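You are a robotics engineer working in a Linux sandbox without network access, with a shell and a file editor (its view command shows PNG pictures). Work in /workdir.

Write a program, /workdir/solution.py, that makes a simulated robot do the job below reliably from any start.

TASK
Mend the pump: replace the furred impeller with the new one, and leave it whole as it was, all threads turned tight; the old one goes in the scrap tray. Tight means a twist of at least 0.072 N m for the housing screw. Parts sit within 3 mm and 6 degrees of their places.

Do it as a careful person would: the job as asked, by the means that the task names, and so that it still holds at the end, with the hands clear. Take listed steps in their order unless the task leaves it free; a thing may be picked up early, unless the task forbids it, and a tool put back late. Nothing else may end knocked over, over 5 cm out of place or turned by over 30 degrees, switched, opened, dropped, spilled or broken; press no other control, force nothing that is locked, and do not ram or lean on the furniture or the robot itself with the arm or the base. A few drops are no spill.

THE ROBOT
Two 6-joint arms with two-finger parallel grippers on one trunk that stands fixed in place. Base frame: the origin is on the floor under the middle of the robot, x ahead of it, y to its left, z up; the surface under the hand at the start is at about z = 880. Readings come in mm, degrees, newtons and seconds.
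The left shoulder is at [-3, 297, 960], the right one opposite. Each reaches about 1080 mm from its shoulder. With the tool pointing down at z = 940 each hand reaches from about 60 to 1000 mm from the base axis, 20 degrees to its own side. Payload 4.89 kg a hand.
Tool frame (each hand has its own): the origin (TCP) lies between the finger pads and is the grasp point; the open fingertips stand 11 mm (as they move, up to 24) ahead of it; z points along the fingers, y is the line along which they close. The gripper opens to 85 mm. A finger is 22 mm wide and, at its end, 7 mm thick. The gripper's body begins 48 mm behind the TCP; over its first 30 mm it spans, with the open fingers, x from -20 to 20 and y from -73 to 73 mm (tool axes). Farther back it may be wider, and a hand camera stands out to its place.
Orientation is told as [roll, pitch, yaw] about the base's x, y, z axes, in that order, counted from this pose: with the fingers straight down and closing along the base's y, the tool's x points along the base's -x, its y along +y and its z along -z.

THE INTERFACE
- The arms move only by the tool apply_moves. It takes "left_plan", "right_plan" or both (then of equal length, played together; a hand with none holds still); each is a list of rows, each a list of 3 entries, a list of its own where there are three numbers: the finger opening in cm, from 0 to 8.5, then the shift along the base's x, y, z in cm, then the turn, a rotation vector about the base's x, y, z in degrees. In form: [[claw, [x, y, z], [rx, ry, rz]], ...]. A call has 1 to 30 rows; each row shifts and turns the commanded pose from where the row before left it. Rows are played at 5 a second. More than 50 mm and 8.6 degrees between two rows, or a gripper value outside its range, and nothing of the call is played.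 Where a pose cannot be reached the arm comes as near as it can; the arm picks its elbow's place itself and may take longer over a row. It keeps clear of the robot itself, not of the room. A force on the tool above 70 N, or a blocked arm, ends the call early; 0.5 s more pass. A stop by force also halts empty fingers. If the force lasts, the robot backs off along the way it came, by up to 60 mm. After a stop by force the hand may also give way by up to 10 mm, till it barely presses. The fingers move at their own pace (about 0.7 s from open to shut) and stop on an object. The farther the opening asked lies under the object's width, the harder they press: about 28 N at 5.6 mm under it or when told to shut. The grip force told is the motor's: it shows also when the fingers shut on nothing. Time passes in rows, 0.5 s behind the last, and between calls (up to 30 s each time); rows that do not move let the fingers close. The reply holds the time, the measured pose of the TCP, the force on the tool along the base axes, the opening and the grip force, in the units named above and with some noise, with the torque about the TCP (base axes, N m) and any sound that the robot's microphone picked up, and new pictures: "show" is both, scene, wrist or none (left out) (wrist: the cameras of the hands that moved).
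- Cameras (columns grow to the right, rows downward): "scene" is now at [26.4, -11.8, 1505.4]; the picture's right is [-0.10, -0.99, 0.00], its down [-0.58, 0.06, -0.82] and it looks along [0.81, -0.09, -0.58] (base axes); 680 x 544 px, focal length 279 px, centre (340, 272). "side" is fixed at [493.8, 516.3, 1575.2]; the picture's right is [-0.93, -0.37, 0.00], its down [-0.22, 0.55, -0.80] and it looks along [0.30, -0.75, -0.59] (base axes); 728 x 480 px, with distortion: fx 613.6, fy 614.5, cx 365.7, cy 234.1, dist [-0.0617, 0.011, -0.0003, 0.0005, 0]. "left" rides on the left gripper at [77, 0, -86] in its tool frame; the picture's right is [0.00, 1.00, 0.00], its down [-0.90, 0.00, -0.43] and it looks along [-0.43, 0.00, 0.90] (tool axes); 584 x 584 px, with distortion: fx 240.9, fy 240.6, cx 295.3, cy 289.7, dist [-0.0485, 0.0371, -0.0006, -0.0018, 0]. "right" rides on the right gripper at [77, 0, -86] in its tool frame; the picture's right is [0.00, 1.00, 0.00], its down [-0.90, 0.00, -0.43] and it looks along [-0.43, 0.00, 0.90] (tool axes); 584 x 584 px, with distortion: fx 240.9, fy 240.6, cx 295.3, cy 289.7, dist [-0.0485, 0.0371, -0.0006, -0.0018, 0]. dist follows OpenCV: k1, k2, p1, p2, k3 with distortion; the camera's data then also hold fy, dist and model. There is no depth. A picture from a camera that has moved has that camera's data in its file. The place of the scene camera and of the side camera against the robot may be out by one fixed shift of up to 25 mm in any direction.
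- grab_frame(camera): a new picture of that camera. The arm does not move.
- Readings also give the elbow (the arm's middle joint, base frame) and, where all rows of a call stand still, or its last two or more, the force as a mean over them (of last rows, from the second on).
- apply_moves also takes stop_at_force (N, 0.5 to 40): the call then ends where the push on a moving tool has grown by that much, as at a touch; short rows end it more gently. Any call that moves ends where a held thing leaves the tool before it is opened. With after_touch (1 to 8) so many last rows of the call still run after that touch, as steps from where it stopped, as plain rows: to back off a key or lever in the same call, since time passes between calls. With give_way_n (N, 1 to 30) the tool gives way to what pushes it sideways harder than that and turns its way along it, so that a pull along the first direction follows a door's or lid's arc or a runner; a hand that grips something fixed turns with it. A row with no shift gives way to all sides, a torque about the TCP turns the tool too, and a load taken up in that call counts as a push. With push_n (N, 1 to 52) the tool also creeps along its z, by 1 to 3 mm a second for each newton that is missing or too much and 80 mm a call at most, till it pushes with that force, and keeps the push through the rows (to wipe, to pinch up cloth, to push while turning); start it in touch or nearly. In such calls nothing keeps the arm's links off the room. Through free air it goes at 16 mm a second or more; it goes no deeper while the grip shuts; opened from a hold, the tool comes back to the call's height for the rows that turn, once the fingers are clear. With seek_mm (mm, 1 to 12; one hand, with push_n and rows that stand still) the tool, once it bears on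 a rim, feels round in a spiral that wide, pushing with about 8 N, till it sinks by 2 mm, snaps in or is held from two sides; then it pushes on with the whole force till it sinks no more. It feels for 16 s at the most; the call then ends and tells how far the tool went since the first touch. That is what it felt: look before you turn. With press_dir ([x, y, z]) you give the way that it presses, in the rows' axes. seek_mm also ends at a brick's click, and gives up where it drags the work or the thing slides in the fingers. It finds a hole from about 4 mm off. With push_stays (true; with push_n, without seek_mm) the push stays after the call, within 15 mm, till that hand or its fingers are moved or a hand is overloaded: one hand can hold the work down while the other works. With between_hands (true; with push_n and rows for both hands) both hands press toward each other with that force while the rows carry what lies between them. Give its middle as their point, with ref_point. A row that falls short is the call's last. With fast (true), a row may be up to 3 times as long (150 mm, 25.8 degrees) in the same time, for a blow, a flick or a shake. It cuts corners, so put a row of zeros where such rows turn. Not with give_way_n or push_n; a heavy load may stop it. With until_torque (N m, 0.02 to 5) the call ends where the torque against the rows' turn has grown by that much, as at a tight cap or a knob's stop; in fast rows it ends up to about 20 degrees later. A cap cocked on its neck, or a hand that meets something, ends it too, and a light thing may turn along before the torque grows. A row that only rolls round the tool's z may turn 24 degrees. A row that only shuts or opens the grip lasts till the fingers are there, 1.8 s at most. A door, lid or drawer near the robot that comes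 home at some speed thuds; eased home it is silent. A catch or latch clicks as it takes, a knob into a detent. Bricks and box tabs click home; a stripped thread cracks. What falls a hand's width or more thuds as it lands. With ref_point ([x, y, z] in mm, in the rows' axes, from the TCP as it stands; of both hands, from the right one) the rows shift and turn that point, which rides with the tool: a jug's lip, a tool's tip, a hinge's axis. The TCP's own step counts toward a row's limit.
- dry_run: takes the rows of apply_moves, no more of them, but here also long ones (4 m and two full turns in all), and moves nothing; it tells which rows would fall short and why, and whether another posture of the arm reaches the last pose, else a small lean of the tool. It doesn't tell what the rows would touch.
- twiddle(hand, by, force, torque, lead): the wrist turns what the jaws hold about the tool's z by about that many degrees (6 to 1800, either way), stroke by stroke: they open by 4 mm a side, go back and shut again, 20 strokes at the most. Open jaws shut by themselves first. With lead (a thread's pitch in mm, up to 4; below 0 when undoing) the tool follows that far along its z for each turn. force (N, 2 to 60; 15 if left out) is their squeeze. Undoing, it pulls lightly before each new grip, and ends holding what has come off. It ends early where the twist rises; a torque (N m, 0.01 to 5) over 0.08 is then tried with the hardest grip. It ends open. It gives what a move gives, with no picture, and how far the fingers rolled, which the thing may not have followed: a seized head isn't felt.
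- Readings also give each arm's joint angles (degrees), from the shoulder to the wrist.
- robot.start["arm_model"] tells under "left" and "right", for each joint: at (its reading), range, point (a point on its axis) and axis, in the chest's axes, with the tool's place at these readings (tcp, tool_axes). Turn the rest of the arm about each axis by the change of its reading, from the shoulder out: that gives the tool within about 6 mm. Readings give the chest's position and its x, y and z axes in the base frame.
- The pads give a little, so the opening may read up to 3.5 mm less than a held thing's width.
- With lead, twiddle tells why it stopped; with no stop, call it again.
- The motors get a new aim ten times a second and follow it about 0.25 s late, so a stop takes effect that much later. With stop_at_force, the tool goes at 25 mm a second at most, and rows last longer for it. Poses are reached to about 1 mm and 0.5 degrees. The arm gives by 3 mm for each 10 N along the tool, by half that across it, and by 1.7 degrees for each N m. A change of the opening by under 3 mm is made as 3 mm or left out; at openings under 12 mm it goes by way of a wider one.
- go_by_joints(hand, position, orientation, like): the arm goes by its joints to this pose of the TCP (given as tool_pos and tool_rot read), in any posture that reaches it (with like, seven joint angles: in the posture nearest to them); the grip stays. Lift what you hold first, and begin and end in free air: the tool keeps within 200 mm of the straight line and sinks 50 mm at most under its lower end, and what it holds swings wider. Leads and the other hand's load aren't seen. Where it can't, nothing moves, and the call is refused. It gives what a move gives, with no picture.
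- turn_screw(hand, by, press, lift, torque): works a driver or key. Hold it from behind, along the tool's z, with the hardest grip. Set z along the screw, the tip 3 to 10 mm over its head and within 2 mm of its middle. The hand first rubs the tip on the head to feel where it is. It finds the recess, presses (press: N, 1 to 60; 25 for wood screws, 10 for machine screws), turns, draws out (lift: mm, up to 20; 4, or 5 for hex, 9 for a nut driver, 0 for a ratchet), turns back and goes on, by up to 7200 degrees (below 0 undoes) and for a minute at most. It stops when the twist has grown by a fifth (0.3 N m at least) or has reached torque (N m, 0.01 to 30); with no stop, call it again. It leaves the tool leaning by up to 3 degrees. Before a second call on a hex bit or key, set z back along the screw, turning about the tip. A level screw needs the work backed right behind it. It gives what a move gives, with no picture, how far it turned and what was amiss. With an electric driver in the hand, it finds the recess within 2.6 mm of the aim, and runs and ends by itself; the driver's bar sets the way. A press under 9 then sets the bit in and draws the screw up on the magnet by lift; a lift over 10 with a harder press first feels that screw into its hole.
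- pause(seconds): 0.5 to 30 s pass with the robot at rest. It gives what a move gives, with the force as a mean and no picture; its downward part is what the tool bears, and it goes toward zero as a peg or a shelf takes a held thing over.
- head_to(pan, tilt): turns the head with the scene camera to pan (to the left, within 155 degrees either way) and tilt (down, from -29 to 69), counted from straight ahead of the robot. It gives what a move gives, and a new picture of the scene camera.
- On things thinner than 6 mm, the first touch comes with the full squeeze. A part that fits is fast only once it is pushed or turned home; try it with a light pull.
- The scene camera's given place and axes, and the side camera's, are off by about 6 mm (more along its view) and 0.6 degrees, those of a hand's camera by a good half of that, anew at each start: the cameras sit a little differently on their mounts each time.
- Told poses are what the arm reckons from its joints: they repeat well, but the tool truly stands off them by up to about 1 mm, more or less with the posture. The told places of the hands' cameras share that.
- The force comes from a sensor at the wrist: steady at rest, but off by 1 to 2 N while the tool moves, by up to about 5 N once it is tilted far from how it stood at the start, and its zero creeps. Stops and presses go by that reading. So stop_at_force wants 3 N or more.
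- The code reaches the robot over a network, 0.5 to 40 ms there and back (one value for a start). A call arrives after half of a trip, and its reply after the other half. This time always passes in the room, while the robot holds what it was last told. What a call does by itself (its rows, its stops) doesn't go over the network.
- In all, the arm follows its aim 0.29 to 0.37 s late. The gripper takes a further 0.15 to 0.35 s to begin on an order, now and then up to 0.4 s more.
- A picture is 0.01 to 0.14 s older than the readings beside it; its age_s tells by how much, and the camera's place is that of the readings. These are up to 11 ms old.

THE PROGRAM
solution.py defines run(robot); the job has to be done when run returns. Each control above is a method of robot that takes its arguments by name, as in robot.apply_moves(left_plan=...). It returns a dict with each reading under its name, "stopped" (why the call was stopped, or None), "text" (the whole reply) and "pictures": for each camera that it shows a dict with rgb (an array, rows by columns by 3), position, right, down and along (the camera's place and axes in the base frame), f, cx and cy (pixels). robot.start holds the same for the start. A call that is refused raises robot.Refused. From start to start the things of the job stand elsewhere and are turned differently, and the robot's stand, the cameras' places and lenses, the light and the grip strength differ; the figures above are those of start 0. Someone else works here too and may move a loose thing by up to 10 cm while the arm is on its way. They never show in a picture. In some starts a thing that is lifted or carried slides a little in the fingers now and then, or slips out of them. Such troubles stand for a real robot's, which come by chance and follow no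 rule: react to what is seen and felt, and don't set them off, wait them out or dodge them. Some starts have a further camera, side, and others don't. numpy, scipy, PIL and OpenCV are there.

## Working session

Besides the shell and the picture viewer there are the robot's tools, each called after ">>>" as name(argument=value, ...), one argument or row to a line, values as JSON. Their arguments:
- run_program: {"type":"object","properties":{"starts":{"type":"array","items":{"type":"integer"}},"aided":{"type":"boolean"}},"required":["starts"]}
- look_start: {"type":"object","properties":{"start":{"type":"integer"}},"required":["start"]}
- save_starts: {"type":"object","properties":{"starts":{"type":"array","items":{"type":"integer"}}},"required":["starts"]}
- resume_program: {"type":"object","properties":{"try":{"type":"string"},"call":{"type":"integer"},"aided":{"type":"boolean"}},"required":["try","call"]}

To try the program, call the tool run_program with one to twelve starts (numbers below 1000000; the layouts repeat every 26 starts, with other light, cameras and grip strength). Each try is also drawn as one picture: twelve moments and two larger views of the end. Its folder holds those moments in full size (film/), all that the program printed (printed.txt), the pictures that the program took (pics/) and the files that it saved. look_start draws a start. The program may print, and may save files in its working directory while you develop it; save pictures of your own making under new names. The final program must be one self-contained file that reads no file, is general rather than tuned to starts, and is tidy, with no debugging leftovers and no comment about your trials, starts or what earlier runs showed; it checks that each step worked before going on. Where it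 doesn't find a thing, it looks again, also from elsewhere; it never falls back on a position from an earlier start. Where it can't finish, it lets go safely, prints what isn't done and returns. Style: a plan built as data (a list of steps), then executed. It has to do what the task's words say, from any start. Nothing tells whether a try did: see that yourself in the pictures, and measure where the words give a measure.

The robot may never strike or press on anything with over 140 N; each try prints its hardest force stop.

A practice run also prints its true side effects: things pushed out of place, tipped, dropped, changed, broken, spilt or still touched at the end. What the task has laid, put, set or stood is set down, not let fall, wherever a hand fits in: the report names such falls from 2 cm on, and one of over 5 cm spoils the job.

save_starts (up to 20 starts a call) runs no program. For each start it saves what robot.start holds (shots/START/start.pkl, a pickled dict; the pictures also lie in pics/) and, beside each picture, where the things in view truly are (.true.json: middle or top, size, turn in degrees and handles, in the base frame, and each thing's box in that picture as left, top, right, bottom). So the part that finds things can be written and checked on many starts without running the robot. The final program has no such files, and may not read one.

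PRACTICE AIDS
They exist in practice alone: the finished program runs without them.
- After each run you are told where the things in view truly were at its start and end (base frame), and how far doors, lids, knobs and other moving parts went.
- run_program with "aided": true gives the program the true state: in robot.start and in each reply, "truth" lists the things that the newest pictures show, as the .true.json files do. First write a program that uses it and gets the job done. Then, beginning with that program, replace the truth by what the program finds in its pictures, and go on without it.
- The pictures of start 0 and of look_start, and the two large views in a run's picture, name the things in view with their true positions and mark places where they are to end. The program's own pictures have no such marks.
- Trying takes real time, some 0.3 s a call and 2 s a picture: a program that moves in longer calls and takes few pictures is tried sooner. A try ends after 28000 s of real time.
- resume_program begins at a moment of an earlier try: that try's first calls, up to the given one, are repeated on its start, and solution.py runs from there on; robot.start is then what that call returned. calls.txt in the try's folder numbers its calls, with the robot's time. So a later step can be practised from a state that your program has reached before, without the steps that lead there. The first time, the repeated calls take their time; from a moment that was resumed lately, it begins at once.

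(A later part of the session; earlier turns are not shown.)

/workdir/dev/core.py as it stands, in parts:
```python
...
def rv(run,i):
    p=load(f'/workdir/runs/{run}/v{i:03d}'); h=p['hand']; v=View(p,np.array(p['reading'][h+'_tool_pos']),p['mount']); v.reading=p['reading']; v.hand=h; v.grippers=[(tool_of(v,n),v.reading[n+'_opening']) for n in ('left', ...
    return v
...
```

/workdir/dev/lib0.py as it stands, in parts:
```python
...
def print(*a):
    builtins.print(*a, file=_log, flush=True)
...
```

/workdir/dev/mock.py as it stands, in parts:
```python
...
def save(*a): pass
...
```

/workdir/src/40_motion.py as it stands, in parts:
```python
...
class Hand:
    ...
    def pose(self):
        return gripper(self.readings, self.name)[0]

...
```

```bash
cd /workdir && cat src/70_job.py src/80_run.py dev/dbg.py dev/mk.sh dev/t19.py dev/core.py
```

```text
# ---------------------------------------------------------------------------
# The parts, and the job as a whole
# ---------------------------------------------------------------------------

ATTEMPTS = 5


class StillScrewed(Trouble):
    """The housing does not come off."""


class Job(Screwing):
    def can_work(self, tool, part, obstacles, margin):
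        """Whether the hand fits in at that pose, and the arm reaches it and can lift the part free."""
        return fits_in(tool, part.width, part.claw, obstacles, margin) \
            and self.main.arm.reaches(tool, tool.shifted(Z * (part.depth + 8)))

    def setting(self, part, held, goal, margins=MARGINS):
        """The goal, turned by the part's fold so that the hand can set it there as it holds it; or None."""
        obstacles, bearing = self.obstacles(part), self.main.arm.bearing(goal.p)
        goals = [goal.nudged(vec(0, 0, 0, 0, 0, angle)) for angle in np.arange(0, 360, part.fold)]
        offsets = [abs(self.main.yaw_of(each @ held.inverse()) - bearing) for each in goals]
        for margin, (offset, each) in product(margins, sorted(zip(offsets, goals), key=lambda pair: pair[0])):
            if offset < 130 and self.can_work(each @ held.inverse(), part, obstacles, margin):
                return each
        return None

    def choose_grip(self, part, goal):
        """The part's pose in the tool's frame for a grip that works both where it stands and at the goal."""
        obstacles, bearing = self.obstacles(part), self.main.arm.bearing(part.pose.p)
        options = sorted(product(range(0, 31, 5), range(-120, 121, 20)), key=lambda both: both[0] + abs(both[1]) / 8)
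        for margin, (lean, yaw) in product(MARGINS, options):
            axes = swing(Z, part.pose.R[:, 2]) @ leaning(bearing + yaw, lean)
            tool = backed(Pose(part.pose(Z * (part.tips + 11 * math.sin(math.radians(lean)))), axes), FINGERTIPS)
            held = tool.inverse() @ part.pose
            if self.can_work(tool, part, obstacles, margin) and self.setting(part, held, goal, [margin]):
                log('grip for', part.name, lean, yaw, margin)  #D
                return held
        raise Trouble(f"the hand cannot get at the {part.name}")

    def take(self, part, goal):
        """Grip a part and lift it free."""
        hand = self.main
        if hand.load is part:
            return
        far = self.locate(part, hand)
        held = self.choose_grip(part, goal)
        over = hand.arm.drawn_in((part.pose @ held.inverse()).shifted(part.pose.R[:, 2] * 40))
        self.confirm(part, [far, hand.look(*self.way_over(hand, over), claw=part.claw)])
        tr(self.readings, part.name)  #D
        down = -part.pose.R[:, 2] * (part.height - part.tips + 6)
        hand.settle((part.pose @ held.inverse()).shifted(-down), pace=15)
        goal_height = hand.aim.p[2] + down[2]
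        if hand.feel(down, 6) and hand.pose.p[2] > goal_height + 4:
            raise Trouble(f"the fingers met something on their way to the {part.name}")
        hand.grip(part.width)
        hand.take_up(part, part.pose)
        hand.held.p[1] -= hand.held(Z * (part.tips + 5))[1]
        hand.sight_load(hand.look(), hand.held)
        start = hand.aim
        for force in (4.5, 6.0):
            if not hand.feel(start.p + Z * (part.depth + 8) - hand.aim.p, force, 3.0):
                return
        hand.move(start, pace=SLOW)
        hand.release(part.claw)
        raise (StillScrewed if part is self.housing else Trouble)(f"the {part.name} does not come free")

    def hover(self, goal):
        """Carry the held part over its goal, and see how it now sits in the fingers; gives the picture."""
        hand, part = self.main, self.main.load
        goal = self.setting(part, hand.held, goal)
        if not goal:
            raise Trouble(f"the {part.name} cannot be set down as it is held")
        view = hand.look(*self.way_over(hand, (goal @ hand.held.inverse()).shifted(Z * (part.depth + 8))), pace=20)
        hand.load_has_slid(view)
        tr(self.readings, part.name); log('      reckoned', (hand.pose @ hand.held).p)  #D
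        return view

    def put(self, goal, seat=False):
        """Lower the hovering part till it stands, and let go. On a seat it is felt in if need be."""
        hand, part = self.main, self.main.load
        goal = goal.nudged(vec(0, 0, 0, 0, 0, part.fold * round(((hand.pose @ hand.held).yaw - goal.yaw) / part.fold)))

        def left_to_go():
            return (hand.pose @ hand.held).p[2] - goal.p[2]

        hand.settle((goal @ hand.held.inverse()).shifted(Z * (part.depth + 5)), pace=SLOW)
        met = hand.feel(-Z * (part.depth + 12), 4, 2.5)
        st(hand, 'put'); log('      left', (hand.pose @ hand.held).p - goal.p)  #D
        for _ in range(2):
            if seat and left_to_go() > 2:
                hand.play([STILL] * 2, push_n=9, seek_mm=4, press_dir=[0, 0, -1])
                hand.aim = hand.pose
                st(hand, 'seek'); extra(self.readings); log('      left', (hand.pose @ hand.held).p - goal.p)  #D
        if not met or left_to_go() > (3 if seat else 8):
            raise Trouble(f"the {part.name} does not go down to its place")
        part.pose = hand.pose @ hand.held
        hand.release(part.claw)
        hand.move(hand.aim.shifted(Z * (part.height - part.tips + 10)), pace=SLOW)

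    def set_aside(self, part):
        self.stow_driver()
        place = self.free_place(part)
        self.take(part, place)
        self.hover(place)
        self.put(place)
        self.locate(part, self.main)
        if part.pose.p[2] > self.board.p[2] + 10:
            raise Trouble(f"the {part.name} does not stand on the table")

    def tray_floor(self):
        return self.tray.pose.shifted(Z * TRAY_FLOOR)

    def scrap_old(self):
        self.stow_driver()
        self.locate(self.tray, self.main)
        self.take(self.old, self.tray_floor())
        pose, share = self.tray.fit([self.hover(self.tray_floor())], self.tray.pose, LEVEL)
        if share < 0.7 * SEEN or norm(pose.p - self.tray.pose.p) > 8:
            raise Trouble("the scrap tray is no longer where it was seen")
        self.put(self.tray_floor())
        self.check_scrap()

    def check_scrap(self):
        view = self.locate(self.old, self.main)
        self.tray.pose, share = self.tray.fit([view], self.tray.pose, LEVEL)
        if share < 0.7 * SEEN:
            self.locate(self.tray, self.main)
        x, y, z = np.abs(self.tray.pose.inverse()(self.old.pose.p))
        if x > TRAY_HALF[0] - 20 or y > TRAY_HALF[1] - 20 or z > 12:
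            raise Trouble("the furred impeller does not lie in the scrap tray")

    def inspect(self, plate):
        """Two pictures of the pump. Where the motor's face shows, its pose is taken from them."""
        hand = self.main
        views = [self.look_at(hand, self.pump(Z * 20), 160, yaw) for yaw in (-55, 55)]
        if plate:
            pump, share = fit_pose(views, plate, self.pump, vec(3, 3, 0, 0, 0, 2))
            log('plate', pump.p, pump.yaw, share); tr(self.readings, 'motor')  #D
            if share < 0.7 * SEEN:
                raise Trouble("the motor's face is not to be made out")
            self.pump = pump
        return views

    def mount(self, part):
        """Set a part on the motor and check that it sits."""
        self.stow_driver()
        if part is self.new and self.main.load is not part and norm(part.pose.p - self.pump.p) > 40:
            self.inspect(bare_plate_shape)
        self.take(part, self.pump)
        self.hover(self.pump)
        self.put(self.pump, seat=True)
        views = self.inspect(None if part is self.housing else plate_shape)
        pose, share = part.fit(views, part.pose, vec(3, 3, 3, 3, 3, 3))
        off = self.pump.inverse() @ pose
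        log('SEAT', part.name, off.p, off.yaw, off.tilt, share); tr(self.readings, part.name)  #D
        if share < 0.8 * SEEN or norm(off.p[:2]) > 2.5 or off.p[2] > 1.8 or off.tilt > 3 or abs(wrap(off.yaw, part.fold)) > 5:
            raise Trouble(f"the {part.name} does not sit right")
        part.pose = pose
        if part is self.housing:
            self.pump = upright((*pose.p[:2], self.pump.p[2]), pose.yaw)

    def clear_hands(self):
        self.park(self.left)
        self.park(self.right)

    def recover(self):
        """Bring both hands into free air, with what they safely hold."""
        for hand in (self.left, self.right):
            hand.aim = hand.pose
            if isinstance(hand.load, Part):
                rise = min(hand.load.depth + 8, self.clear_height(hand) - hand.aim.p[2])
                hand.move(hand.arm.drawn_in(hand.aim.shifted(Z * max(rise, 0))), pace=5)
            elif not hand.load and hand.claw < OPEN:
                if hand.opening > 3:
                    hand.release(min(OPEN, max(hand.claw, hand.opening + 20)))
                hand.move(hand.arm.drawn_in(backed(hand.aim, 75)), pace=SLOW)
                hand.release(OPEN)

    def set_down(self):
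        """Stand the held part on the table, to be gripped anew or to be left there."""
        if isinstance(self.main.load, Part):
            hand, part = self.main, self.main.load
            place = self.free_place(part)
            place = self.setting(part, hand.held, place) or place
            hand.move(*self.way_over(hand, (place @ hand.held.inverse()).shifted(Z * (part.depth + 8))), pace=20)
            self.put(place)

    def plan(self):
        return [
            ("find the pump", self.find_board),
            ("calibrate the helper's camera", lambda: self.calibrate(self.helper)),
            ("calibrate the main hand's camera", lambda: self.calibrate(self.main)),
            ("note the places", self.note_places),
            ("undo the left screw", lambda: self.undo(SCREWS[0])),
            ("undo the right screw", lambda: self.undo(SCREWS[1])),
            ("take off the housing", lambda: self.set_aside(self.housing)),
            ("take off the strainer", lambda: self.set_aside(self.strainer)),
            ("put the furred impeller in the scrap tray", self.scrap_old),
            ("fit the new impeller", lambda: self.mount(self.new)),
            ("fit the strainer", lambda: self.mount(self.strainer)),
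            ("fit the housing", lambda: self.mount(self.housing)),
            ("tighten the left screw", lambda: self.tighten(SCREWS[0])),
            ("tighten the right screw", lambda: self.tighten(SCREWS[1])),
            ("put the screwdriver back", self.return_driver),
            ("clear the hands", self.clear_hands),
        ]


def attempt(robot, action):
    """Run an action; gives what went wrong, or None."""
    try:
        action()
    except (Trouble, robot.Refused) as trouble:
        return trouble
    return None


def execute(robot, job, index=0):
    plan = job.plan()
    names = [name for name, _ in plan]
    failures = dict.fromkeys(names, 0)
    while index < len(plan):
        name, action = plan[index]
        log('STEP', name, 't', job.readings['t']); dump(job, f'step{index}')  #D
        trouble = attempt(robot, action)
        if not trouble:
            index, job.headroom = index + 1, HEADROOM
            continue
        print(f"Trying to {name}: {trouble}.")
        log('TROUBLE', trouble, 't', job.readings['t']); tr(robot.grab_frame(camera='scene'), '')  #D
        failures[name] += 1
        job.headroom += 60 * isinstance(trouble, Bumped)
        attempt(robot, job.recover)
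        if failures[name] >= ATTEMPTS:
            for step in [job.set_down] + [job.return_driver] * bool(job.holder) + [job.clear_hands]:
                attempt(robot, step)
            print("Not done: " + "; ".join(names[index:]) + ".")
            return
        if failures[name] >= 2:
            attempt(robot, job.set_down)
        if isinstance(trouble, StillScrewed):
            index = names.index("undo the left screw")
    print("Done: the pump has its new impeller and both screws are tight.")


def run(robot):
    execute(robot, Job(robot))
import builtins, pickle
np.set_printoptions(suppress=True, linewidth=200)
_log = open('log.txt', 'w')
def log(*a):
    builtins.print(*[np.round(x, 2) if isinstance(x, (np.ndarray, float)) else x for x in a], file=_log, flush=True)
def st(h, tag=''):
    l = h.readings; n = h.name
    log(tag, 't', l['t'], n, l[n + '_tool_pos'], l[n + '_tool_rot'], 'F', l[n + '_wrist_force'], 'T', l[n + '_wrist_torque'], 'op', l[n + '_opening'], l[n + '_grip_force'], 'J', l[n + '_joint angles'][3], l[n + '_joint angles'][6], l.get('stopped') or '')
_n = [0]
def save(h, tag=None):
    _n[0] += 1
    d = dict(h.readings['pictures'][h.name]); d['reading'] = {k: v for k, v in h.readings.items() if k not in ('pictures', 'arm_model', 'text')}
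    d['hand'] = h.name; d['mount'] = h.mount.copy()
    log('  pic', _n[0], h.name)
    pickle.dump(d, open(f'{tag or "v%03d" % _n[0]}.pkl', 'wb'))
def tr(o, *names):
    for t in o.get('truth') or []:
        if any(n in t['name'] for n in names): log('    T', t['name'], t.get('centre'), t.get('yaw'), t.get('tilt'), t.get('foot_top_z'))
def truth(o, name): return [x for x in o['truth'] if x['name'] == name]
def extra(o):
    keys = ('left_', 'right_', 'chest', 'head', 't:')
    log('    X', ' | '.join(l for l in o['text'].split('\n') if not l.startswith(keys)))
def dump(job, tag='state'):
    things = {id(v): k for k, v in job.__dict__.items() if isinstance(v, Thing)}
    def enc(v):
        if isinstance(v, Hand): return ('attr', v.name)
        if isinstance(v, Thing): return ('attr', things[id(v)])
        if isinstance(v, Pose): return ('pose', v.p.tolist(), v.R.tolist())
        if isinstance(v, np.ndarray): return ('arr', v.tolist())
        if isinstance(v, dict): return ('dict', {k: enc(x) for k, x in v.items()})
        if isinstance(v, list): return ('list', [enc(x) for x in v])
        if isinstance(v, np.floating): return ('raw', float(v))
        return ('raw', v)
    d = {k: enc(v) for k, v in job.__dict__.items() if k not in ('robot', 'readings', 'left', 'right', 'overview') and not isinstance(v, Thing)}
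    d['_things'] = {k: enc(getattr(job, k).pose) for k in things.values()}
    d['_hands'] = {h.name: {k: enc(v) for k, v in h.__dict__.items() if k not in ('robot', 'readings', 'arm', 'name')} for h in (job.left, job.right)}
    d['_start'] = {k: job.readings[k] for k in ('arm_model', 'chest position', 'chest axes')}
    d['_t'] = job.readings['t']
    open(tag + '.txt', 'w').write(repr(d))
def restore(robot, d):
    class R: pass
    r = R(); r.start = dict(d['_start']); r.start.update({k: v for k, v in robot.pause(seconds=0.5).items() if k not in d['_start']})
    job = Job(r); job.robot = job.left.robot = job.right.robot = robot
    def dec(v):
        if v[0] == 'attr': return getattr(job, v[1])
        if v[0] == 'pose': return Pose(v[1], np.array(v[2]))
        if v[0] == 'arr': return np.array(v[1])
        if v[0] == 'dict': return {k: dec(x) for k, x in v[1].items()}
        if v[0] == 'list': return [dec(x) for x in v[1]]
        return v[1]
    for k, v in d.items():
        if k[0] != '_': setattr(job, k, dec(v))
    for k, v in d['_things'].items(): getattr(job, k).pose = dec(v)
    for n, attrs in d['_hands'].items():
        for k, v in attrs.items(): setattr(getattr(job, n), k, dec(v))
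    return job
#!/bin/bash
# builds an experiment: library + debug helpers + stdin
cd /workdir; cat src/[1-8]*.py dev/dbg.py - > solution.py; python3 -c "import ast;ast.parse(open('solution.py').read())"; date
import core,re,sys
from core import *
quiet=core.log; core.log=lambda *a: None
def arc(z,radius,out,eye,least=0.5,count=72):
    ring=circle(z*Z,radius,RED,count)
    ring=ring[np.sum(unit((eye-ring[:,:3])*vec(1,1,0))*ring[:,6:9],axis=1)>least]
    ring[:,6:9]=out; return ring
def bands(eye):
    return np.vstack([arc(16.3,16.3,Z,eye,0.55),arc(77.5,12.4,-Z,eye,0.5),arc(97.5,12.5,Z,eye,0.6),flanks(eye,COLLAR[1:3],RED,1.0)])
def own(view,guess,spread,reaches=(6,4,3,2,1.5)):
    pads=Pose(Z*12); start=view.pose.inverse()@tool_of(view,view.hand)
    held=lambda x: pads.nudged(x)@pads.inverse()@guess
    x,(sh,)=fit([(view,bands,lambda x:start@held(x))],spread,reaches); return held(x),sh
def series(run):
    pic=None; out=[]; 
    for l in open(f'/workdir/runs/{run}/log.txt'):
        w=l.split()
        if w[0]=='pic': pic=int(w[1])
        elif w[0]=='held':
            a=[np.array(x.split(),float) for x in re.findall(r'\[([^]]*)\]',l)]
            if a[0][2]<-25: out.append(('held',pic-1,a[0],a[1]))
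            else: out.append(('across',))
        elif l.strip().startswith('in hand screwdriver'): out.append(('own',pic))
    return out
def mk(a,b): return Pose(a,swing(Z,b-a))
if __name__=='__main__':
  for s in sys.argv[2:]:
    run=f'020_start{s}'; print('==',s); g=None; row=''
    for e in series(run):
        if e[0]=='across': g=None; continue
        v=rv(run,e[1])
        if e[0]=='held':
            t=mk(e[2],e[3])
            if g is not None:
                g,sh=own(v,g,eval(sys.argv[1])); print('  ',row,'| end',g(TIP).round(1)); row=''
            g,sh=own(v,t,vec(2,1,0,0.5,2,0)); print('held p',e[1],e[2],e[3],'own',g.p.round(1),g(TIP).round(1),'diff',(g(TIP)-e[3]).round(1),round(sh,2))
        else:
            g,sh=own(v,g,eval(sys.argv[1])); t=g(TIP); row+=f' ({t[0]:.1f} {t[1]:.1f} {t[2]-160:.1f})'
import glob, pickle, os
from PIL import Image, ImageDraw
for _f in sorted(glob.glob('/workdir/src/*.py')): exec(compile(open(_f).read(), _f, 'exec'))
from cam import zoom, mont
def load(p): return pickle.load(open(p if p.endswith('.pkl') else p+'.pkl','rb'))
def overlay(view, items, k=3, box=None, reach=1.5):
    """items: (shape, pose)"""
    allp=[]; data=[]
    for shape,pose in items:
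        seen=view.pose.inverse()@pose; s=view.past_grippers(shape,pose)(seen.inverse().p)
        px,n=in_picture(view,seen,s); g,_,f=find_edges(view,seen,s,reach); data.append((px,g,f)); allp.append(px[view.inside(px)])
    if box is None:
        a=np.vstack(allp); lo=np.maximum(a.min(0)-12,0).astype(int); hi=np.minimum(a.max(0)+12,view.rgb.shape[1::-1]).astype(int); box=(*lo,*hi)
    if k>20: k=max(1,int(k/max(box[2]-box[0],box[3]-box[1])))
    im=np.array(zoom(view.rgb,box,k,0))
    for px,g,f in data:
        for a,b,c in zip(px,g,f):
            q=np.int32((a-box[:2]+.5)*k*16)
            cv2.circle(im,tuple(q),20,(0,255,0) if c and norm(a-b)<.8 else (255,0,255),-1,cv2.LINE_AA,4)
    return im
def hv(path,h,mount=np.zeros(6)):
    p=load(path); return View(p,np.array(p['reading'][h+'_tool_pos']),mount)
def sv(s,h,mount=np.zeros(6)):
    d=load(f'/workdir/shots/{s}/start'); return View(d['pictures'][h],np.array(d[h+'_tool_pos']) if h in('left','right') else None,mount)
def rv(run,i):
    p=load(f'/workdir/runs/{run}/v{i:03d}'); h=p['hand']; v=View(p,np.array(p['reading'][h+'_tool_pos']),p['mount']); v.reading=p['reading']; v.hand=h; v.grippers=[(tool_of(v,n),v.reading[n+'_opening']) for n in ('left','right')]
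    return v
def tool_of(v,h):
    r=v.reading; return Pose(r[h+'_tool_pos'],Rotation.from_euler('xyz',r[h+'_tool_rot'],degrees=True).as_matrix()@DOWN)
np.set_printoptions(suppress=True,linewidth=200)
def log(*a): print(*[np.round(x, 2) if isinstance(x, (np.ndarray, float)) else x for x in a])
```

View /workdir/start0/pics/000_side.png

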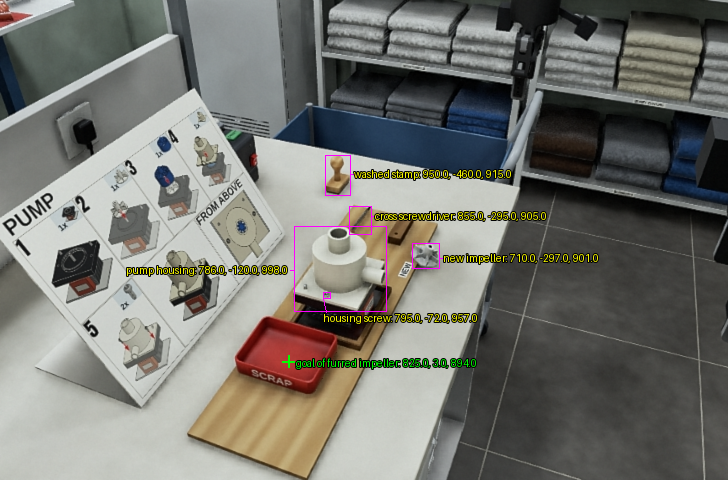

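```bash
cd /workdir && ls runs | tail -30 && cat dev/brief.py && ls runs/020_start16 | head -30 && python3 dev/brief.py 020_start16 | cut -c1-220 | head -120
```

```text
011_start22
012_start22
013_start1
013_start22
013_start4
013_start9
014_start22
015_start1
015_start22
015_start4
015_start9
016_start9
017_start9
018_start0
018_start1
018_start21
018_start3
018_start4
018_start9
019_start4
020_start0
020_start1
020_start11
020_start16
020_start2
020_start21
020_start3
020_start4
020_start7
020_start9
import sys,re
# usage: brief.py RUN [t0 t1]
run=sys.argv[1]; t0,t1=(map(float,sys.argv[2:4]) if len(sys.argv)>2 else (0,1e9))
t=0; row=''; pic=''
for l in open(f'/workdir/runs/{run}/log.txt'):
    l=re.sub(r'\s+',' ',l.strip()).replace('[ ','[').replace(' ]',']')
    m=re.search(r'(?:^stroke| t|STOP \w+) (\d+\.\d+)',l)
    if m: t=float(m.group(1))
    if l.startswith('pic'): pic=l.split()[1]; continue
    if not t0<=t<=t1: continue
    if l.startswith('stroke'): row=l[7:]
    elif l.startswith('in hand screwdriver'):
        j=float(l.split()[4]); row+=f' |p{pic} j{j:.1f} sh'+l.split()[-1]
    elif l.startswith('pump'): print('  ',row,l[l.index('tip'):]); row=''
    elif l.startswith(('held','SEAT','in hand','plate')): print(f'p{pic}',l[:120]); row=''
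    elif l.startswith(('TROUBLE','contact','twist','STEP','heights','roll','left','grip for','closing')): print(l[:130])
    elif l.startswith('STOP') and ('force on the tool' not in l or 'N' in l[-1]) and 'torque' not in l: print(l[:130])
    elif l.startswith('grip t'): print('grip',l.split()[2:4],l[l.index('op '):][:14])
calls.txt
film
film.png
free85.png
free91.png
log.txt
pics
printed.txt
solution.py
step0.txt
step1.txt
step10.txt
step11.txt
step12.txt
step13.txt
step2.txt
step3.txt
step4.txt
step5.txt
step6.txt
step7.txt
step8.txt
step9.txt
v001.pkl
v002.pkl
v003.pkl
v004.pkl
v005.pkl
v006.pkl
v007.pkl
STEP find the pump t 0.0
STEP calibrate the helper's camera t 3.3
STEP calibrate the main hand's camera t 17.8
STEP note the places t 30.9
STEP undo the left screw t 30.9
grip ['78.5', 'right'] op 27.3 21.9 J
p10 held right [-87.44 -0.25 12.8] [117.04 0.27 15.22] moved [-0.76 -0.58 1.85] 0.5
closing -90.46
grip ['100.1', 'left'] op 29.1 21.7 J
p12 held left [3.62 0.45 -39.38] [-3.74 -1.22 164.98] moved [-4.69 -0.53 0.04] 0.42
p14 held left [0.55 0.37 -38.44] [0.6 -0.78 166.06] moved [4.34 0.44 1.08] 0.49
closing 179.8
grip ['128.5', 'right'] op 27.3 21.6 J
p16 held right [-86.59 0.67 5.25] [117.91 -0.82 5.92] moved [0.09 -0.7 0.07] 0.43
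closing -89.49
grip ['150.8', 'left'] op 29.1 22.2 J
p18 held left [-0.61 0.3 -40.09] [0.31 -0.49 164.4] moved [0.43 0.09 0.37] 0.47
    |p19 j1.2 sh0.79 tip [0.31 -0.49 164.4]
    |p20 j0.8 sh0.61 tip [0.31 -0.49 164.4]
contact [0.73 48.26 7.23]
   180.5 [0.61 0.01 6.85] [-0.2 1. 7.4] -0.02 29.1 |p21 j0.4 sh0.66 tip [0.31 -0.49 164.4]
   189.0 [-0.02 0.1 7.44] [-0.2 1.1 6.4] -0.02 29.1 |p22 j0.7 sh0.67 tip [0.31 -0.49 164.4]
   197.6 [0.11 0.2 7.75] [-0.6 0.6 5.5] -0.0 29.1 |p23 j0.3 sh0.72 tip [0.31 -0.49 164.4]
   206.3 [0.39 0.11 8.44] [0. 0.4 5.3] -0.0 29.1 |p24 j1.7 sh0.65 tip [0.31 -0.1 162.77]
contact [0.25 48.09 7.97]
   217.0 [-0.06 0.15 8.47] [0.1 0.5 9.9] -0.01 29.1 |p25 j0.7 sh0.68 tip [0.31 -0.1 162.77]
   229.1 [0.07 0.12 8.98] [0.3 0.3 6.] -0.01 29.1 |p26 j0.2 sh0.65 tip [0.31 -0.1 162.77]
   241.3 [0.05 0.03 9.59] [0.7 -0.3 6.] -0.02 29.1 |p27 j0.7 sh0.68 tip [0.31 -0.1 162.77]
   251.1 [-0.23 0.05 10.18] [0.1 -0.3 5.9] -0.03 29.1 |p28 j2.7 sh0.62 tip [1.01 -0.05 160.2]
contact [-0.33 48.25 9.94]
   263.3 [0.43 0.61 8.26] [-0.7 0.1 7.] -0.01 28.9 |p29 j0.7 sh0.66 tip [1.01 -0.05 160.2]
heights [6.85 7.44 7.75 8.47 8.98 9.59 8.26]
TROUBLE the screw does not come up t 272.8
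STEP undo the left screw t 277.9
p31 held left [-0.56 0.1 -47.42] [2.09 -0.4 157.06] moved [1.08 -0.35 -3.14] 0.39
p33 held left [-0.5 0.27 -47.23] [1.9 -0.29 157.26] moved [-0.19 0.11 0.2] 0.38
closing -179.87
grip ['306.7', 'right'] op 27.3 21.4 J
p35 held right [-85.54 0.34 3.61] [118.94 -0.36 6.09] moved [0.15 -0.66 0.19] 0.48
closing -90.04
grip ['330.0', 'left'] op 29.1 21.7 J
p37 held left [0.82 0.66 -39.45] [-0.46 -1.67 165.03] moved [-0.17 -0.71 1.07] 0.41
    |p38 j1.3 sh0.78 tip [-0.46 -1.67 165.03]
    |p39 j0.8 sh0.57 tip [-0.46 -1.67 165.03]
contact [-0.89 48.52 11.29]
   359.8 [0.36 0.57 11.13] [0.7 0.2 8.5] -0.01 29.1 |p40 j0.2 sh0.63 tip [-0.46 -1.67 165.03]
   368.3 [1. 0.81 11.25] [0. -0.1 4.3] 0.0 29.1 |p41 j0.2 sh0.59 tip [-0.46 -1.67 165.03]
   377.1 [0.8 0.34 11.13] [-0.3 0.3 6.8] -0.02 29.1 |p42 j0.3 sh0.68 tip [-0.46 -1.67 165.03]
   385.7 [0.95 0.82 11.14] [-0.2 0.4 6.1] -0.0 29.1 |p43 j0.1 sh0.76 tip [-0.46 -1.67 165.03]
heights [11.13 11.25 11.13 11.14]
STEP undo the right screw t 397.7
p45 held left [0.5 1.05 -39.77] [-0.39 -2.51 164.69] moved [0.07 -0.83 -0.34] 0.4
    |p46 j1.7 sh0.59 tip [0.64 -1.16 164.75]
    |p47 j0.5 sh0.55 tip [0.64 -1.16 164.75]
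contact [1.4 -47.52 7.66]
   428.6 [0.91 -0.22 7.11] [0.1 -0.6 6.5] -0.02 29.1 |p48 j1.1 sh0.54 tip [0.64 -1.16 164.75]
   437.1 [0.87 0.17 7.64] [-0.6 0.6 6.8] -0.04 29.1 |p49 j3.7 sh0.59 tip [-1.38 -0.91 161.64]
contact [0.65 -47.42 8.74]
   448.8 [1.17 -0.35 8.62] [0.2 -0.2 6.9] -0.03 29.1 |p50 j4.5 sh0.63 tip [2.79 -0.93 163.35]
contact [0.11 -47.98 6.14]
   460.3 [1.51 -0.36 6.16] [0.7 0.4 8.] -0.03 28.9 |p51 j0.1 sh0.63 tip [2.79 -0.93 163.35]
   469.2 [1.66 -0.32 6.86] [0.5 0.8 5.3] -0.01 28.9 |p52 j2.9 sh0.67 tip [2.1 -1.12 160.6]
contact [0.19 -47.27 7.81]
   482.0 [1.4 -0.07 7.67] [-0.2 0.4 6.1] -0.03 28.9 |p53 j0.4 sh0.59 tip [2.1 -1.12 160.6]
   494.2 [0.86 -0.54 8.24] [1. -0.1 4.9] -0.01 28.9 |p54 j1.0 sh0.62 tip [2.1 -1.12 160.6]
   506.4 [1.23 -0.34 8.66] [0.8 0. 5.1] -0.01 28.9 |p55 j4.9 sh0.56 tip [5.96 -0.65 163.54]
contact [0.93 -47.55 6.05]
   521.3 [1.13 0.18 3.99] [0.3 -0.2 3.8] -0.01 28.9 |p56 j3.1 sh0.45 tip [3.07 -0.18 164.7]
TROUBLE the screwdriver's tip has not met the screw t 534.9
STEP undo the right screw t 539.8
p58 held left [2.65 0.34 -48.26] [-3.28 -0.81 156.15] moved [-6.35 -0.63 -8.55] 0.54
p60 held left [3.02 0.59 -48.31] [-3.44 -0.95 156.08] moved [-0.16 -0.14 -0.08] 0.57
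closing -179.63
grip ['563.3', 'right'] op 26.8 21.4 J
p62 held right [-85.57 1.06 5.5] [118.92 -0.5 5.91] moved [0.37 -0.22 0.47] 0.49
closing -90.34
grip ['585.3', 'left'] op 29.1 21.7 J
p64 held left [-4.76 0.13 -39.69] [5.12 -1.24 164.57] moved [5.96 -0.6 -0.06] 0.35
p66 held left [-0.5 0.12 -39.54] [-0.7 -0.16 164.96] moved [-5.81 1.08 0.4] 0.38
closing -179.94
grip ['614.4', 'right'] op 26.8 22.0 J
p68 held right [-85.6 0.17 3.96] [118.9 0.06 5.23] moved [-0.02 0.01 0.88] 0.54
closing -90.19
grip ['633.1', 'left'] op 29.1 21.7 J
p70 held left [0.31 -1.2 -49.89] [1.72 -1.48 154.6] moved [0.29 -0.13 -9.13] 0.44
p72 held left [-0.22 0.61 -40.18] [1.86 -1.54 164.3] moved [0.14 -0.06 9.7] 0.41
closing 179.71
grip ['661.4', 'right'] op 27.3 21.5 J
p74 held right [-85.82 0.69 6.64] [118.67 -0.87 6.94] moved [-0.02 -0.22 0.84] 0.49
closing -89.52
grip ['683.8', 'left'] op 29.1 21.7 J
TROUBLE the screwdriver does not sit straight in the hand t 688.1
STEP undo the right screw t 693.2
p76 held left [0.18 0.15 -40.43] [-1.86 -0.69 164.06] moved [-1.58 0.01 0.1] 0.48
    |p77 j2.8 sh0.53 tip [0.02 -0.21 162.1]
    |p78 j0.9 sh0.65 tip [0.02 -0.21 162.1]
contact [0.01 -48.36 11.94]
   720.0 [1.06 -1.1 12.07] [-0.6 -0.1 6.3] -0.03 29.1 |p79 j0.2 sh0.6 tip [0.02 -0.21 162.1]
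   728.5 [0.88 -0.73 11.83] [-0.6 0.8 4.8] -0.0 29.1 |p80 j0.2 sh0.63 tip [0.02 -0.21 162.1]
   737.0 [1.27 -0.76 12.05] [-1.2 0. 4.8] 0.02 29.1 |p81 j0.3 sh0.67 tip [0.02 -0.21 162.1]
   745.6 [1.3 -0.73 12.03] [-0.2 -0.8 5.7] -0.02 29.1 |p82 j0.5 sh0.63 tip [0.02 -0.21 162.1]
heights [12.07 11.83 12.05 12.03]
STEP take off the housing t 756.7
p84 held left [-0.63 0.25 -41.51] [-0.01 -0.47 162.99] moved [-0.03 -0.26 0.89] 0.4
closing -179.54
grip ['777.3', 'right'] op 27.3 21.8 J
grip for housing 5 0 8.0
grip ['801.0', 'left'] op 31.7 22.0 J
p89 in hand housing jump 1.15 [0.38 -0.08 -0.59] 0.66
left [-0.07 -1.02 -0.29]
STEP take off the strainer t 825.7
grip for strainer 0 0 8.0
grip ['842.2', 'left'] op 16.1 21.5 J
p95 in hand strainer jump 1.01 [0.38 0.13 0.92] 0.68
left [-0.4 -0.98 0.2]
STEP put the furred impeller in the scrap tray t 862.7
grip for furred impeller 0 0 8.0
grip ['876.1', 'left'] op 15.1 21.4 J
p101 in hand furred impeller jump 0.89 [-0.02 0.16 0.87] 0.56
left [0.25 -0.47 -0.19]
```

```bash
cd /workdir && grep -n "STEP put the screwdriver back" runs/020_start7/log.txt | head -1; awk '/STEP put the screwdriver back/{f=1} f' runs/020_start7/log.txt | cut -c1-170 | sed -n '8,48p'; cat runs/020_start7/printed.txt
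```

```text
497:STEP put the screwdriver back t 947.4
   STOP right 979.7 stopped in row 9 (right hand): the force on the tool changed by as much as was asked; the commanded pose now lies on the row's line, as far along as t
  pic 114 right
      fit screwdriver [804.48   6.31 908.99] 0.1 93.5 share 0.64 colour 1.0
      fit screwdriver [803.46  11.89 899.41] 1.8 102.2 share 0.68 colour 1.0
      fit screwdriver [800.28 -83.85 895.45] 176.9 79.0 share 0.37 colour 1.0
      fit screwdriver [824.85 -84.07 889.69] -179.0 91.1 share 0.17 colour 1.0
TROUBLE the screwdriver has not stayed in its place t 985.1
    T new impeller [745.0, 79.0, 969.0] -149.0 0 [956.0, 983.0]
    T strainer [745.0, 80.0, 981.0] -89.0 0 [956.0, 1006.0]
    T pump housing [736.0, 80.0, 998.0] -90.0 0 [956.0, 1040.0]
    T housing screw [745.0, 127.0, 957.0] 10.0 0 [949.0, 965.0]
    T housing screw [745.0, 31.0, 957.0] -1.0 0 [949.0, 965.0]
    T furred impeller [755.0, 269.0, 907.0] -63.0 0 [894.0, 921.0]
    T drainpump scrap None -90.0 None None
    T cross screwdriver [807.0, -96.0, 903.0] -86.0 79 [877.0, 928.0]
    T pump motor [745.0, 79.0, 934.0] -90.0 0 [890.0, 978.0]
    T drain pump job board [755.0, 79.0, 893.0] -90.0 0 [880.0, 906.0]
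    T washed stamp [900.0, -260.0, 915.0] -90.0 0 [880.0, 950.0]
    T ticket printer power switch [1054.0, -200.0, 944.0] None None None
    T scrap tray [755.0, 270.0, 904.0] -90.0 0 [890.0, 918.0]
    T ticket printer print key [1095.0, -198.0, 992.0] None None None
    T drain pump leaflet [1013.0, 196.0, 1013.0] -90.0 0 [880.0, 1145.0]
    T ticket printer [1150.0, -160.0, 935.0] -90.0 0 [880.0, 990.0]
STEP put the screwdriver back t 991.4
  pic 115 right
      fit screwdriver [802.64  11.07 902.66] 2.1 105.4 share 0.62 colour 1.0
      fit screwdriver [804.85   9.14 890.26] 0.5 99.7 share 0.6 colour 1.0
      fit screwdriver [807.8  -76.96 897.07] -175.9 95.9 share 0.27 colour 1.0
      fit screwdriver [821.02 -88.69 897.92] 175.6 97.0 share 0.17 colour 1.0
      fit screwdriver [ 772.59  -67.31 1168.59] 78.5 167.2 share 0.29 colour 1.0
      fit screwdriver [ 776.04    4.4  1155.16] 125.2 160.9 share 0.07 colour 1.0
      fit screwdriver [ 787.28   30.38 1155.12] 35.4 165.6 share 0.26 colour 1.0
      fit screwdriver [804.33  14.2  893.75] 0.2 94.6 share 0.65 colour 1.0
      fit screwdriver [800.07 -80.85 888.08] 177.0 73.7 share 0.39 colour 1.0
      fit screwdriver [820.63  30.99 899.59] -1.6 67.8 share 0.17 colour 1.0
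  pic 116 right
      fit screwdriver [803.25  12.56 897.86] 0.5 97.4 share 0.46 colour 1.0
    T cross screwdriver [807.0, -96.0, 903.0] -86.0 79 [877.0, 928.0]
   STOP right 1005.2 stopped in row 10 (right hand): the force on the tool changed by as much as was asked; the commanded pose now lies on the row's line, as far along as
TROUBLE the fingers met something on their way to the screwdriver t 1005.2
    T new impeller [745.0, 79.0, 969.0] -149.0 0 [956.0, 983.0]
[ WARN:0@847.242] global loadsave.cpp:1063 imwrite_ Unsupported depth image for selected encoder is fallbacked to CV_8U.
Trying to fit the new impeller: the new impeller does not sit right.
Trying to put the screwdriver back: the screwdriver has not stayed in its place.
Trying to put the screwdriver back: the fingers met something on their way to the screwdriver.
Trying to put the screwdriver back: the screwdriver is no longer where it was seen.
Trying to put the screwdriver back: the screwdriver is no longer where it was seen.
Trying to put the screwdriver back: the screwdriver is no longer where it was seen.
Not done: put the screwdriver back; clear the hands.
```

```bash
cd /workdir && for s in 2 16 21; do echo == $s; grep -n -B7 "slipped out" runs/020_start$s/log.txt | cut -c1-200; done; cat dev/mock.py | head -120
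```

```text
== 2
757-  pic 179 left
758-  pic 180 right
759-held left [-85.63  -0.91   5.72] [118.86   0.83   5.32] moved [ 0.04  0.35 -0.65] 0.51
760-closing 179.93
761-grip t 1609.7 right [699.1, -6.1, 1102.8] [59.7, -1.1, -0.2] F [2.0, 1.2, -1.5] T [0.33, 0.08, -0.02] op 33.1 38.6 J 83.9 12.6 
762-roll -0.19
763-   STOP right 1620.5 stopped in row 20 (right hand): the held thing left the tool; the commanded pose is now the measured one
764:TROUBLE the screwdriver has slipped out of the right hand t 1620.5
== 16
627-STEP tighten the right screw t 1343.6
628-  pic 158 left
629-  pic 159 right
630-held left [ -0.26   0.23 -38.74] [ -0.66  -0.11 165.76] moved [-0.82  0.27  1.85] 0.46
631-   STOP left 1357.0 stopped in row 8 (left hand): the held thing left the tool; the commanded pose is now the measured one
632-    T housing screw [796.0, 77.0, 957.0] 97.0 0 [949.0, 965.0]
633-    T housing screw [795.0, -19.0, 962.0] 126.0 0 [954.0, 970.0]
634:TROUBLE the screwdriver has slipped out of the left hand t 1357.0
== 21
427-      in hand screwdriver jump 0.33 [-0.16  0.27  0.09] 0.68
428-      pump [-0.23  0.33  0.  ] 0.15 0.89 tip [  1.17  -0.39 164.33]
429-heights [11.51 11.69 11.43 11.59]
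430-    T housing screw [795.0, 28.0, 962.0] 147.0 0 [954.0, 970.0]
431-    T housing screw [795.0, -68.0, 962.0] -14.0 0 [954.0, 970.0]
432-STEP take off the housing t 808.2
433-   STOP right 810.2 stopped in row 6 (right hand): the held thing left the tool; the commanded pose is now the measured one
434:TROUBLE the screwdriver has slipped out of the right hand t 810.2
"""Kinematic stand-in for the robot: checks logic and reach only."""
import sys, os, json, glob, pickle, builtins
os.makedirs('/tmp/mock', exist_ok=True); os.chdir('/tmp/mock')
for _f in sorted(glob.glob('/workdir/src/*.py')) + ['/workdir/dev/dbg.py']: exec(compile(open(_f).read(), _f, 'exec'))
def save(*a): pass
cv2.imwrite = lambda *a: None
class Refused(Exception): pass
class Mock:
    Refused = Refused
    def __init__(self, s, events=()):
        d = pickle.load(open(f'/workdir/shots/{s}/start.pkl', 'rb')); self.start = d; self.t = 0; self.calls = 0; self.pics = 0
        T = {}
        for f in glob.glob(f'/workdir/shots/{s}/pics/*.true.json'):
            for t in json.load(open(f))['things']: T[t['name']] = t
        h = T['pump housing']['centre']; self.board = upright((h[0] + 9, h[1], 890))
        self.pump = self.board.shifted(Z * 66)
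        c = T.get('cross screwdriver', dict(centre=self.board((60, -175, 15)), yaw=-90)); yaw = c['yaw']
        drv = Pose((0, 0, 0), turn(Z * (yaw + 90)) @ turn(X * 93.2)); drv.p = vec(*c['centre'][:2], 907) - drv.R[:, 2] * vec(102, 102, 0)
        n = T.get('new impeller', dict(centre=self.board((-30, -140, 13)), tilt=0, foot_top_z=[890]))
        new = Pose((*n['centre'][:2], n['foot_top_z'][0]))
        if n['tilt'] > 5: R = turn(Y * -n['tilt']); new = Pose(vec(*n['centre']) - R @ Z * 13.5, R)
        tr_ = T.get('drainpump scrap') or T.get('scrap tray')
        tray = upright((*(tr_.get('top') or tr_['centre'])[:2], 890), tr_['yaw']) if tr_ else self.board @ upright((10, 180, 0), 90)
        self.th = dict(housing=self.pump, strainer=self.pump, old=self.pump, new=new, tray=tray, driver=drv)
        self.screw = [6.8, 6.8]; self.over = [0, 0]
        chest = Pose(d['chest position'], np.array(d['chest axes'], float).T)
        self.arm = {n: Arm(d['arm_model'][n], chest) for n in ('left', 'right')}
        self.cmd = {n: gripper(d, n)[0] for n in self.arm}; self.op = {n: 85. for n in self.arm}
        self.q = {n: self.arm[n].at for n in self.arm}; self.hold = {n: None for n in self.arm}
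        self.events = list(events); self.F = 0; self.Tq = 0; self.push = 0
    def reply(self, stopped=None, show=()):
        self.calls += 1
        r = dict(t=round(self.t, 1), stopped=stopped, text='', pictures={})
        for n, c in self.cmd.items():
            c = c.shifted(Z * self.push) if self.hold[n] else c
            r[n + '_tool_pos'] = list(np.round(c.p, 1)); r[n + '_tool_rot'] = list(Rotation.from_matrix(c.R @ DOWN.T).as_euler('xyz', degrees=True))
            r[n + '_opening'] = self.op[n]; r[n + '_wrist_force'] = [0, 0, self.push * 3]; r[n + '_wrist_torque'] = list(-c.R[:, 2] * self.Tq); r[n + '_grip_force'] = 0
            r[n + '_joint angles'] = list(np.round(self.q[n], 1))
            if n in show:
                self.pics += 1
                cam = c @ CAMERA
                r['pictures'][n] = dict(rgb=np.full((584, 584, 3), 120, np.uint8), position=cam.p, right=cam.R[:, 0], down=cam.R[:, 1], along=cam.R[:, 2], f=240, cx=292, cy=292)
        return r
    def head_to(self, pan, tilt):
        r = self.reply(); r['pictures']['scene'] = self.start['pictures']['scene']; return r
    def grab_frame(self, camera): return self.reply()
    def pause(self, seconds): self.t += seconds; return self.reply()
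    def support(self, name, p):
        if name == 'driver': return 907
        if norm((p - self.pump.p)[:2]) < 30: return 956
        if norm((p - self.th['tray'].p)[:2]) < 30: return 894
        return 890 if p[0] > self.board.p[0] - 75 else 880
    def apply_moves(self, left_plan=None, right_plan=None, show=None, stop_at_force=None, until_torque=None, ref_point=None, push_n=None, seek_mm=None, press_dir=None):
        n, plan = ('left', left_plan) if left_plan else ('right', right_plan); assert 1 <= len(plan) <= 30
        json.dumps([plan, ref_point]); stopped = None
        ref = self.cmd[n].R.T @ np.array(ref_point) if ref_point else np.zeros(3)
        c = self.cmd[n]
        for claw, sh, by in plan:
            sh = np.array(sh) * 10; new = c.turned(turn(by), c(ref)).shifted(sh); roll = np.array(by) @ c.R[:, 2]
            pure = norm(np.array(by) - roll * c.R[:, 2]) < 0.1 and norm(sh) < .01
            if norm(new.p - c.p) > 50 or norm(by) > (24 if pure else 8.6): raise AssertionError(('row too long', sh, by))
            c = new
        for claw, sh, by in plan:
            sh = np.array(sh) * 10; c = self.cmd[n]; new = c.turned(turn(by), c(ref)).shifted(sh)
            self.t += max(0.2, norm(sh) / 25 if stop_at_force else 0)
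            q = self.arm[n].solve(new)
            if q is None: builtins.print('   UNREACHABLE', n, np.round(new.p), round(self.t)); stopped = 'fell short'; break
            if abs(q[6]) > 172 or abs(q[6] - self.q[n][6]) > 60: builtins.print('   WRIST', n, q[6], self.q[n][6], round(self.t))
            if q[3] < 9: builtins.print('   ELBOW', n, q[3], round(self.t))
            self.q[n] = q; self.cmd[n] = new; self.push = 0
            if self.hold[n]:
                name, rel = self.hold[n]; pose = new @ rel
                if name == 'driver' and abs(pose.R[2, 2]) > .9:
                    for k, s in enumerate(SCREWS):
                        tip = self.pump.inverse()(pose(TIP)) - s
                        if norm(tip[:2]) < 2 and tip[2] < self.screw[k] + 1:
                            self.push = max(0, self.screw[k] - tip[2]); roll = np.array(by) @ new.R[:, 2]
                            v = self.screw[k] - roll / 280 * .6
                            if v < 6.8: self.over[k] += roll
                            self.Tq = self.over[k] * .0065; self.screw[k] = min(12.0, max(6.8, v))
                            if stop_at_force or until_torque and self.Tq > until_torque: stopped = 'touch'
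                    if not self.push: self.Tq = 0
                elif pose.p[2] < self.support(name, pose.p) - .01 and sh[2] < 0:
                    self.cmd[n] = new = new.shifted(Z * (self.support(name, pose.p) - pose.p[2])); stopped = 'touch'
                if name == 'housing' and sh[2] > 0 and min(self.screw) < 11.8 and pose.p[2] < 965: stopped = 'stuck'; self.cmd[n] = new = c
                self.th[name] = new @ rel
                if claw > 1: self.hold[n] = None
                if self.events and self.events[0][0] == name and self.th[name].p[2] > self.events[0][1]:
                    self.events.pop(0); self.hold[n] = None; p = self.th[name]; builtins.print('   (slips)', name)
                    self.th[name] = upright((*p.p[:2], self.support(name, p.p)), p.yaw) if name != 'driver' else Pose((650, p.p[1] + 50, 897), turn(Z * 20) @ turn(X * 93.2))
            elif claw == 0:
                for name, w, z in (('housing', 32, (60, 90)), ('strainer', 16, (35, 52)), ('old', 16, (14, 29)), ('new', 16, (14, 29)), ('driver', 30, (10, 100))):
                    pts = self.th[name].inverse()(new(np.outer(np.arange(0, 22, 2), Z)))
                    if ((np.hypot(*pts.T[:2]) < 5) & (pts[:, 2] > z[0]) & (pts[:, 2] < z[1])).any():
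                        self.hold[n] = (name, new.inverse() @ self.th[name]); self.op[n] = w; break
            if not self.hold[n]: self.op[n] = claw * 10
            if stopped: break
        self.t += .5
        return self.reply(stopped, (n,) if show else ())
KEY = {'housing': 'housing', 'strainer': 'strainer', 'furred impeller': 'old', 'new impeller': 'new', 'scrap tray': 'tray', 'screwdriver': 'driver'}
def fit_pose(views, shape, guess, spread=LEVEL, reaches=()):
    for v in views: v.past_grippers(shape, guess)((v.pose.inverse() @ guess).inverse().p)
    true = {board_shape: M.board, housing_shape: M.th['housing'], driver_shape: M.th['driver'], plate_shape: M.pump, bare_plate_shape: M.pump}[shape]
    return true, .8
def scan(view, shape, *a): return [M.board]
def fit(terms, spread, reaches=()):
    for v, shape, seen in terms: shape(seen(np.zeros(len(spread))).inverse().p)
    return np.zeros(len(spread)), [.8] * len(terms)
def tfit(self, views, guess, spread):
    p = M.th[KEY[self.name]]
    return (p, .8) if norm(p.p - guess.p) < 8 and views[-1].inside(views[-1].pixels(p.p)) else (guess, .1)
def tdetect(self, view, place, span):
    p = M.th[KEY[self.name]]
    return (p, .8) if np.abs(p.p - place)[:2].max() < span and view.inside(view.pixels(p.p)) else (Pose(place), .1)
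Thing.fit, Thing.detect, Driver.detect = tfit, tdetect, tdetect
if __name__ == '__main__':
    events = eval(sys.argv[2]) if len(sys.argv) > 2 else ()
    for s in eval(sys.argv[1]):
        M = Mock(s, events); builtins.print('start', s); run(M)
        builtins.print('   t', round(M.t), 'calls', M.calls, 'pics', M.pics, M.screw, {k: np.round(v.p).tolist() for k, v in M.th.items()})
```

```bash
cd /workdir && cat dev/v.py; python3 - <<'E'
import sys; sys.path.insert(0,'dev')
from core import *
ims=[]
for i in (8,113,114,116):
    v=rv('020_start7',i); print(i,v.hand,v.pose.p.round(0))
    ims.append(v.rgb)
Image.fromarray(np.vstack([np.hstack(ims[:2]),np.hstack(ims[2:])])).save('/tmp/a.png')
E
grep -n "cross screwdriver" runs/020_start7/log.txt | head; grep -n "fit screwdriver" runs/020_start7/log.txt | head -20
```

```text
import pickle,sys,os
from PIL import Image, ImageDraw
# usage: v.py dir cols scale name[:x0,y0,x1,y1]...
d=sys.argv[1]; cols=int(sys.argv[2]); size=int(sys.argv[3]); ims=[]
for n in sys.argv[4:]:
    box=None
    if ':' in n: n,b=n.split(':'); box=tuple(map(int,b.split(',')))
    f=os.path.join(d,n)
    if os.path.exists(f+'.pkl'): im=Image.fromarray(pickle.load(open(f+'.pkl','rb'))['rgb'])
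    else: im=Image.open(f).convert('RGB')
    if box: im=im.crop(box)
    im=im.resize((size,int(size*im.size[1]/im.size[0])),Image.BICUBIC)
    ImageDraw.Draw(im).text((5,5),n,fill='yellow'); ims.append(im)
w=max(i.size[0] for i in ims);h=max(i.size[1] for i in ims)
rows=(len(ims)+cols-1)//cols
M=Image.new('RGB',(w*cols,h*rows))
for i,im in enumerate(ims): M.paste(im,((i%cols)*w,(i//cols)*h))
M.save('/tmp/a.png')
8 right [ 805. -165. 1079.]
113 right [ 606. -173. 1166.]
114 right [ 782. -136. 1165.]
116 right [ 805. -161. 1062.]
61:    T cross screwdriver [805.0, -95.0, 905.0] -90.0 0 [890.0, 921.0]
297:    T cross screwdriver [594.0, -373.0, 1164.0] -176.0 85 [1146.0, 1182.0]
518:    T cross screwdriver [807.0, -96.0, 903.0] -86.0 79 [877.0, 928.0]
541:    T cross screwdriver [807.0, -96.0, 903.0] -86.0 79 [877.0, 928.0]
551:    T cross screwdriver [807.0, -96.0, 903.0] -86.0 79 [877.0, 928.0]
576:    T cross screwdriver [807.0, -96.0, 903.0] -86.0 79 [877.0, 928.0]
625:    T cross screwdriver [807.0, -96.0, 903.0] -86.0 79 [877.0, 928.0]
650:    T cross screwdriver [807.0, -96.0, 903.0] -86.0 79 [877.0, 928.0]
30:      fit screwdriver [807.66   6.73 903.81] -0.7 93.2 share 0.86 colour 1.0
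31:      fit screwdriver [810.27 -81.86 895.72] -173.5 79.0 share 0.34 colour 1.0
32:      fit screwdriver [711.66 -11.92 899.77] 90.5 94.9 share 0.23 colour 1.0
33:      fit screwdriver [806.54   6.04 904.11] -0.4 93.4 share 0.76 colour 1.0
34:      fit screwdriver [822.84  -4.62 912.88] -176.8 87.1 share 0.32 colour 1.0
35:      fit screwdriver [823.72  26.79 915.88] -175.0 85.9 share 0.26 colour 1.0
36:      fit screwdriver [807.11   7.13 904.79] -0.6 93.1 share 0.82 colour 1.0
37:      fit screwdriver [798.09 -88.94 909.39] 166.6 109.7 share 0.29 colour 1.0
38:      fit screwdriver [687.31  35.73 900.12] -177.2 101.0 share 0.21 colour 1.0
58:      fit screwdriver [806.1    7.34 907.48] -0.5 93.2 share 0.89 colour 1.0
60:      fit screwdriver [805.98   7.21 907.79] -0.5 93.4 share 0.82 colour 1.0
506:      fit screwdriver [804.48   6.31 908.99] 0.1 93.5 share 0.64 colour 1.0
507:      fit screwdriver [803.46  11.89 899.41] 1.8 102.2 share 0.68 colour 1.0
508:      fit screwdriver [800.28 -83.85 895.45] 176.9 79.0 share 0.37 colour 1.0
509:      fit screwdriver [824.85 -84.07 889.69] -179.0 91.1 share 0.17 colour 1.0
529:      fit screwdriver [802.64  11.07 902.66] 2.1 105.4 share 0.62 colour 1.0
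530:      fit screwdriver [804.85   9.14 890.26] 0.5 99.7 share 0.6 colour 1.0
531:      fit screwdriver [807.8  -76.96 897.07] -175.9 95.9 share 0.27 colour 1.0
532:      fit screwdriver [821.02 -88.69 897.92] 175.6 97.0 share 0.17 colour 1.0
533:      fit screwdriver [ 772.59  -67.31 1168.59] 78.5 167.2 share 0.29 colour 1.0
```

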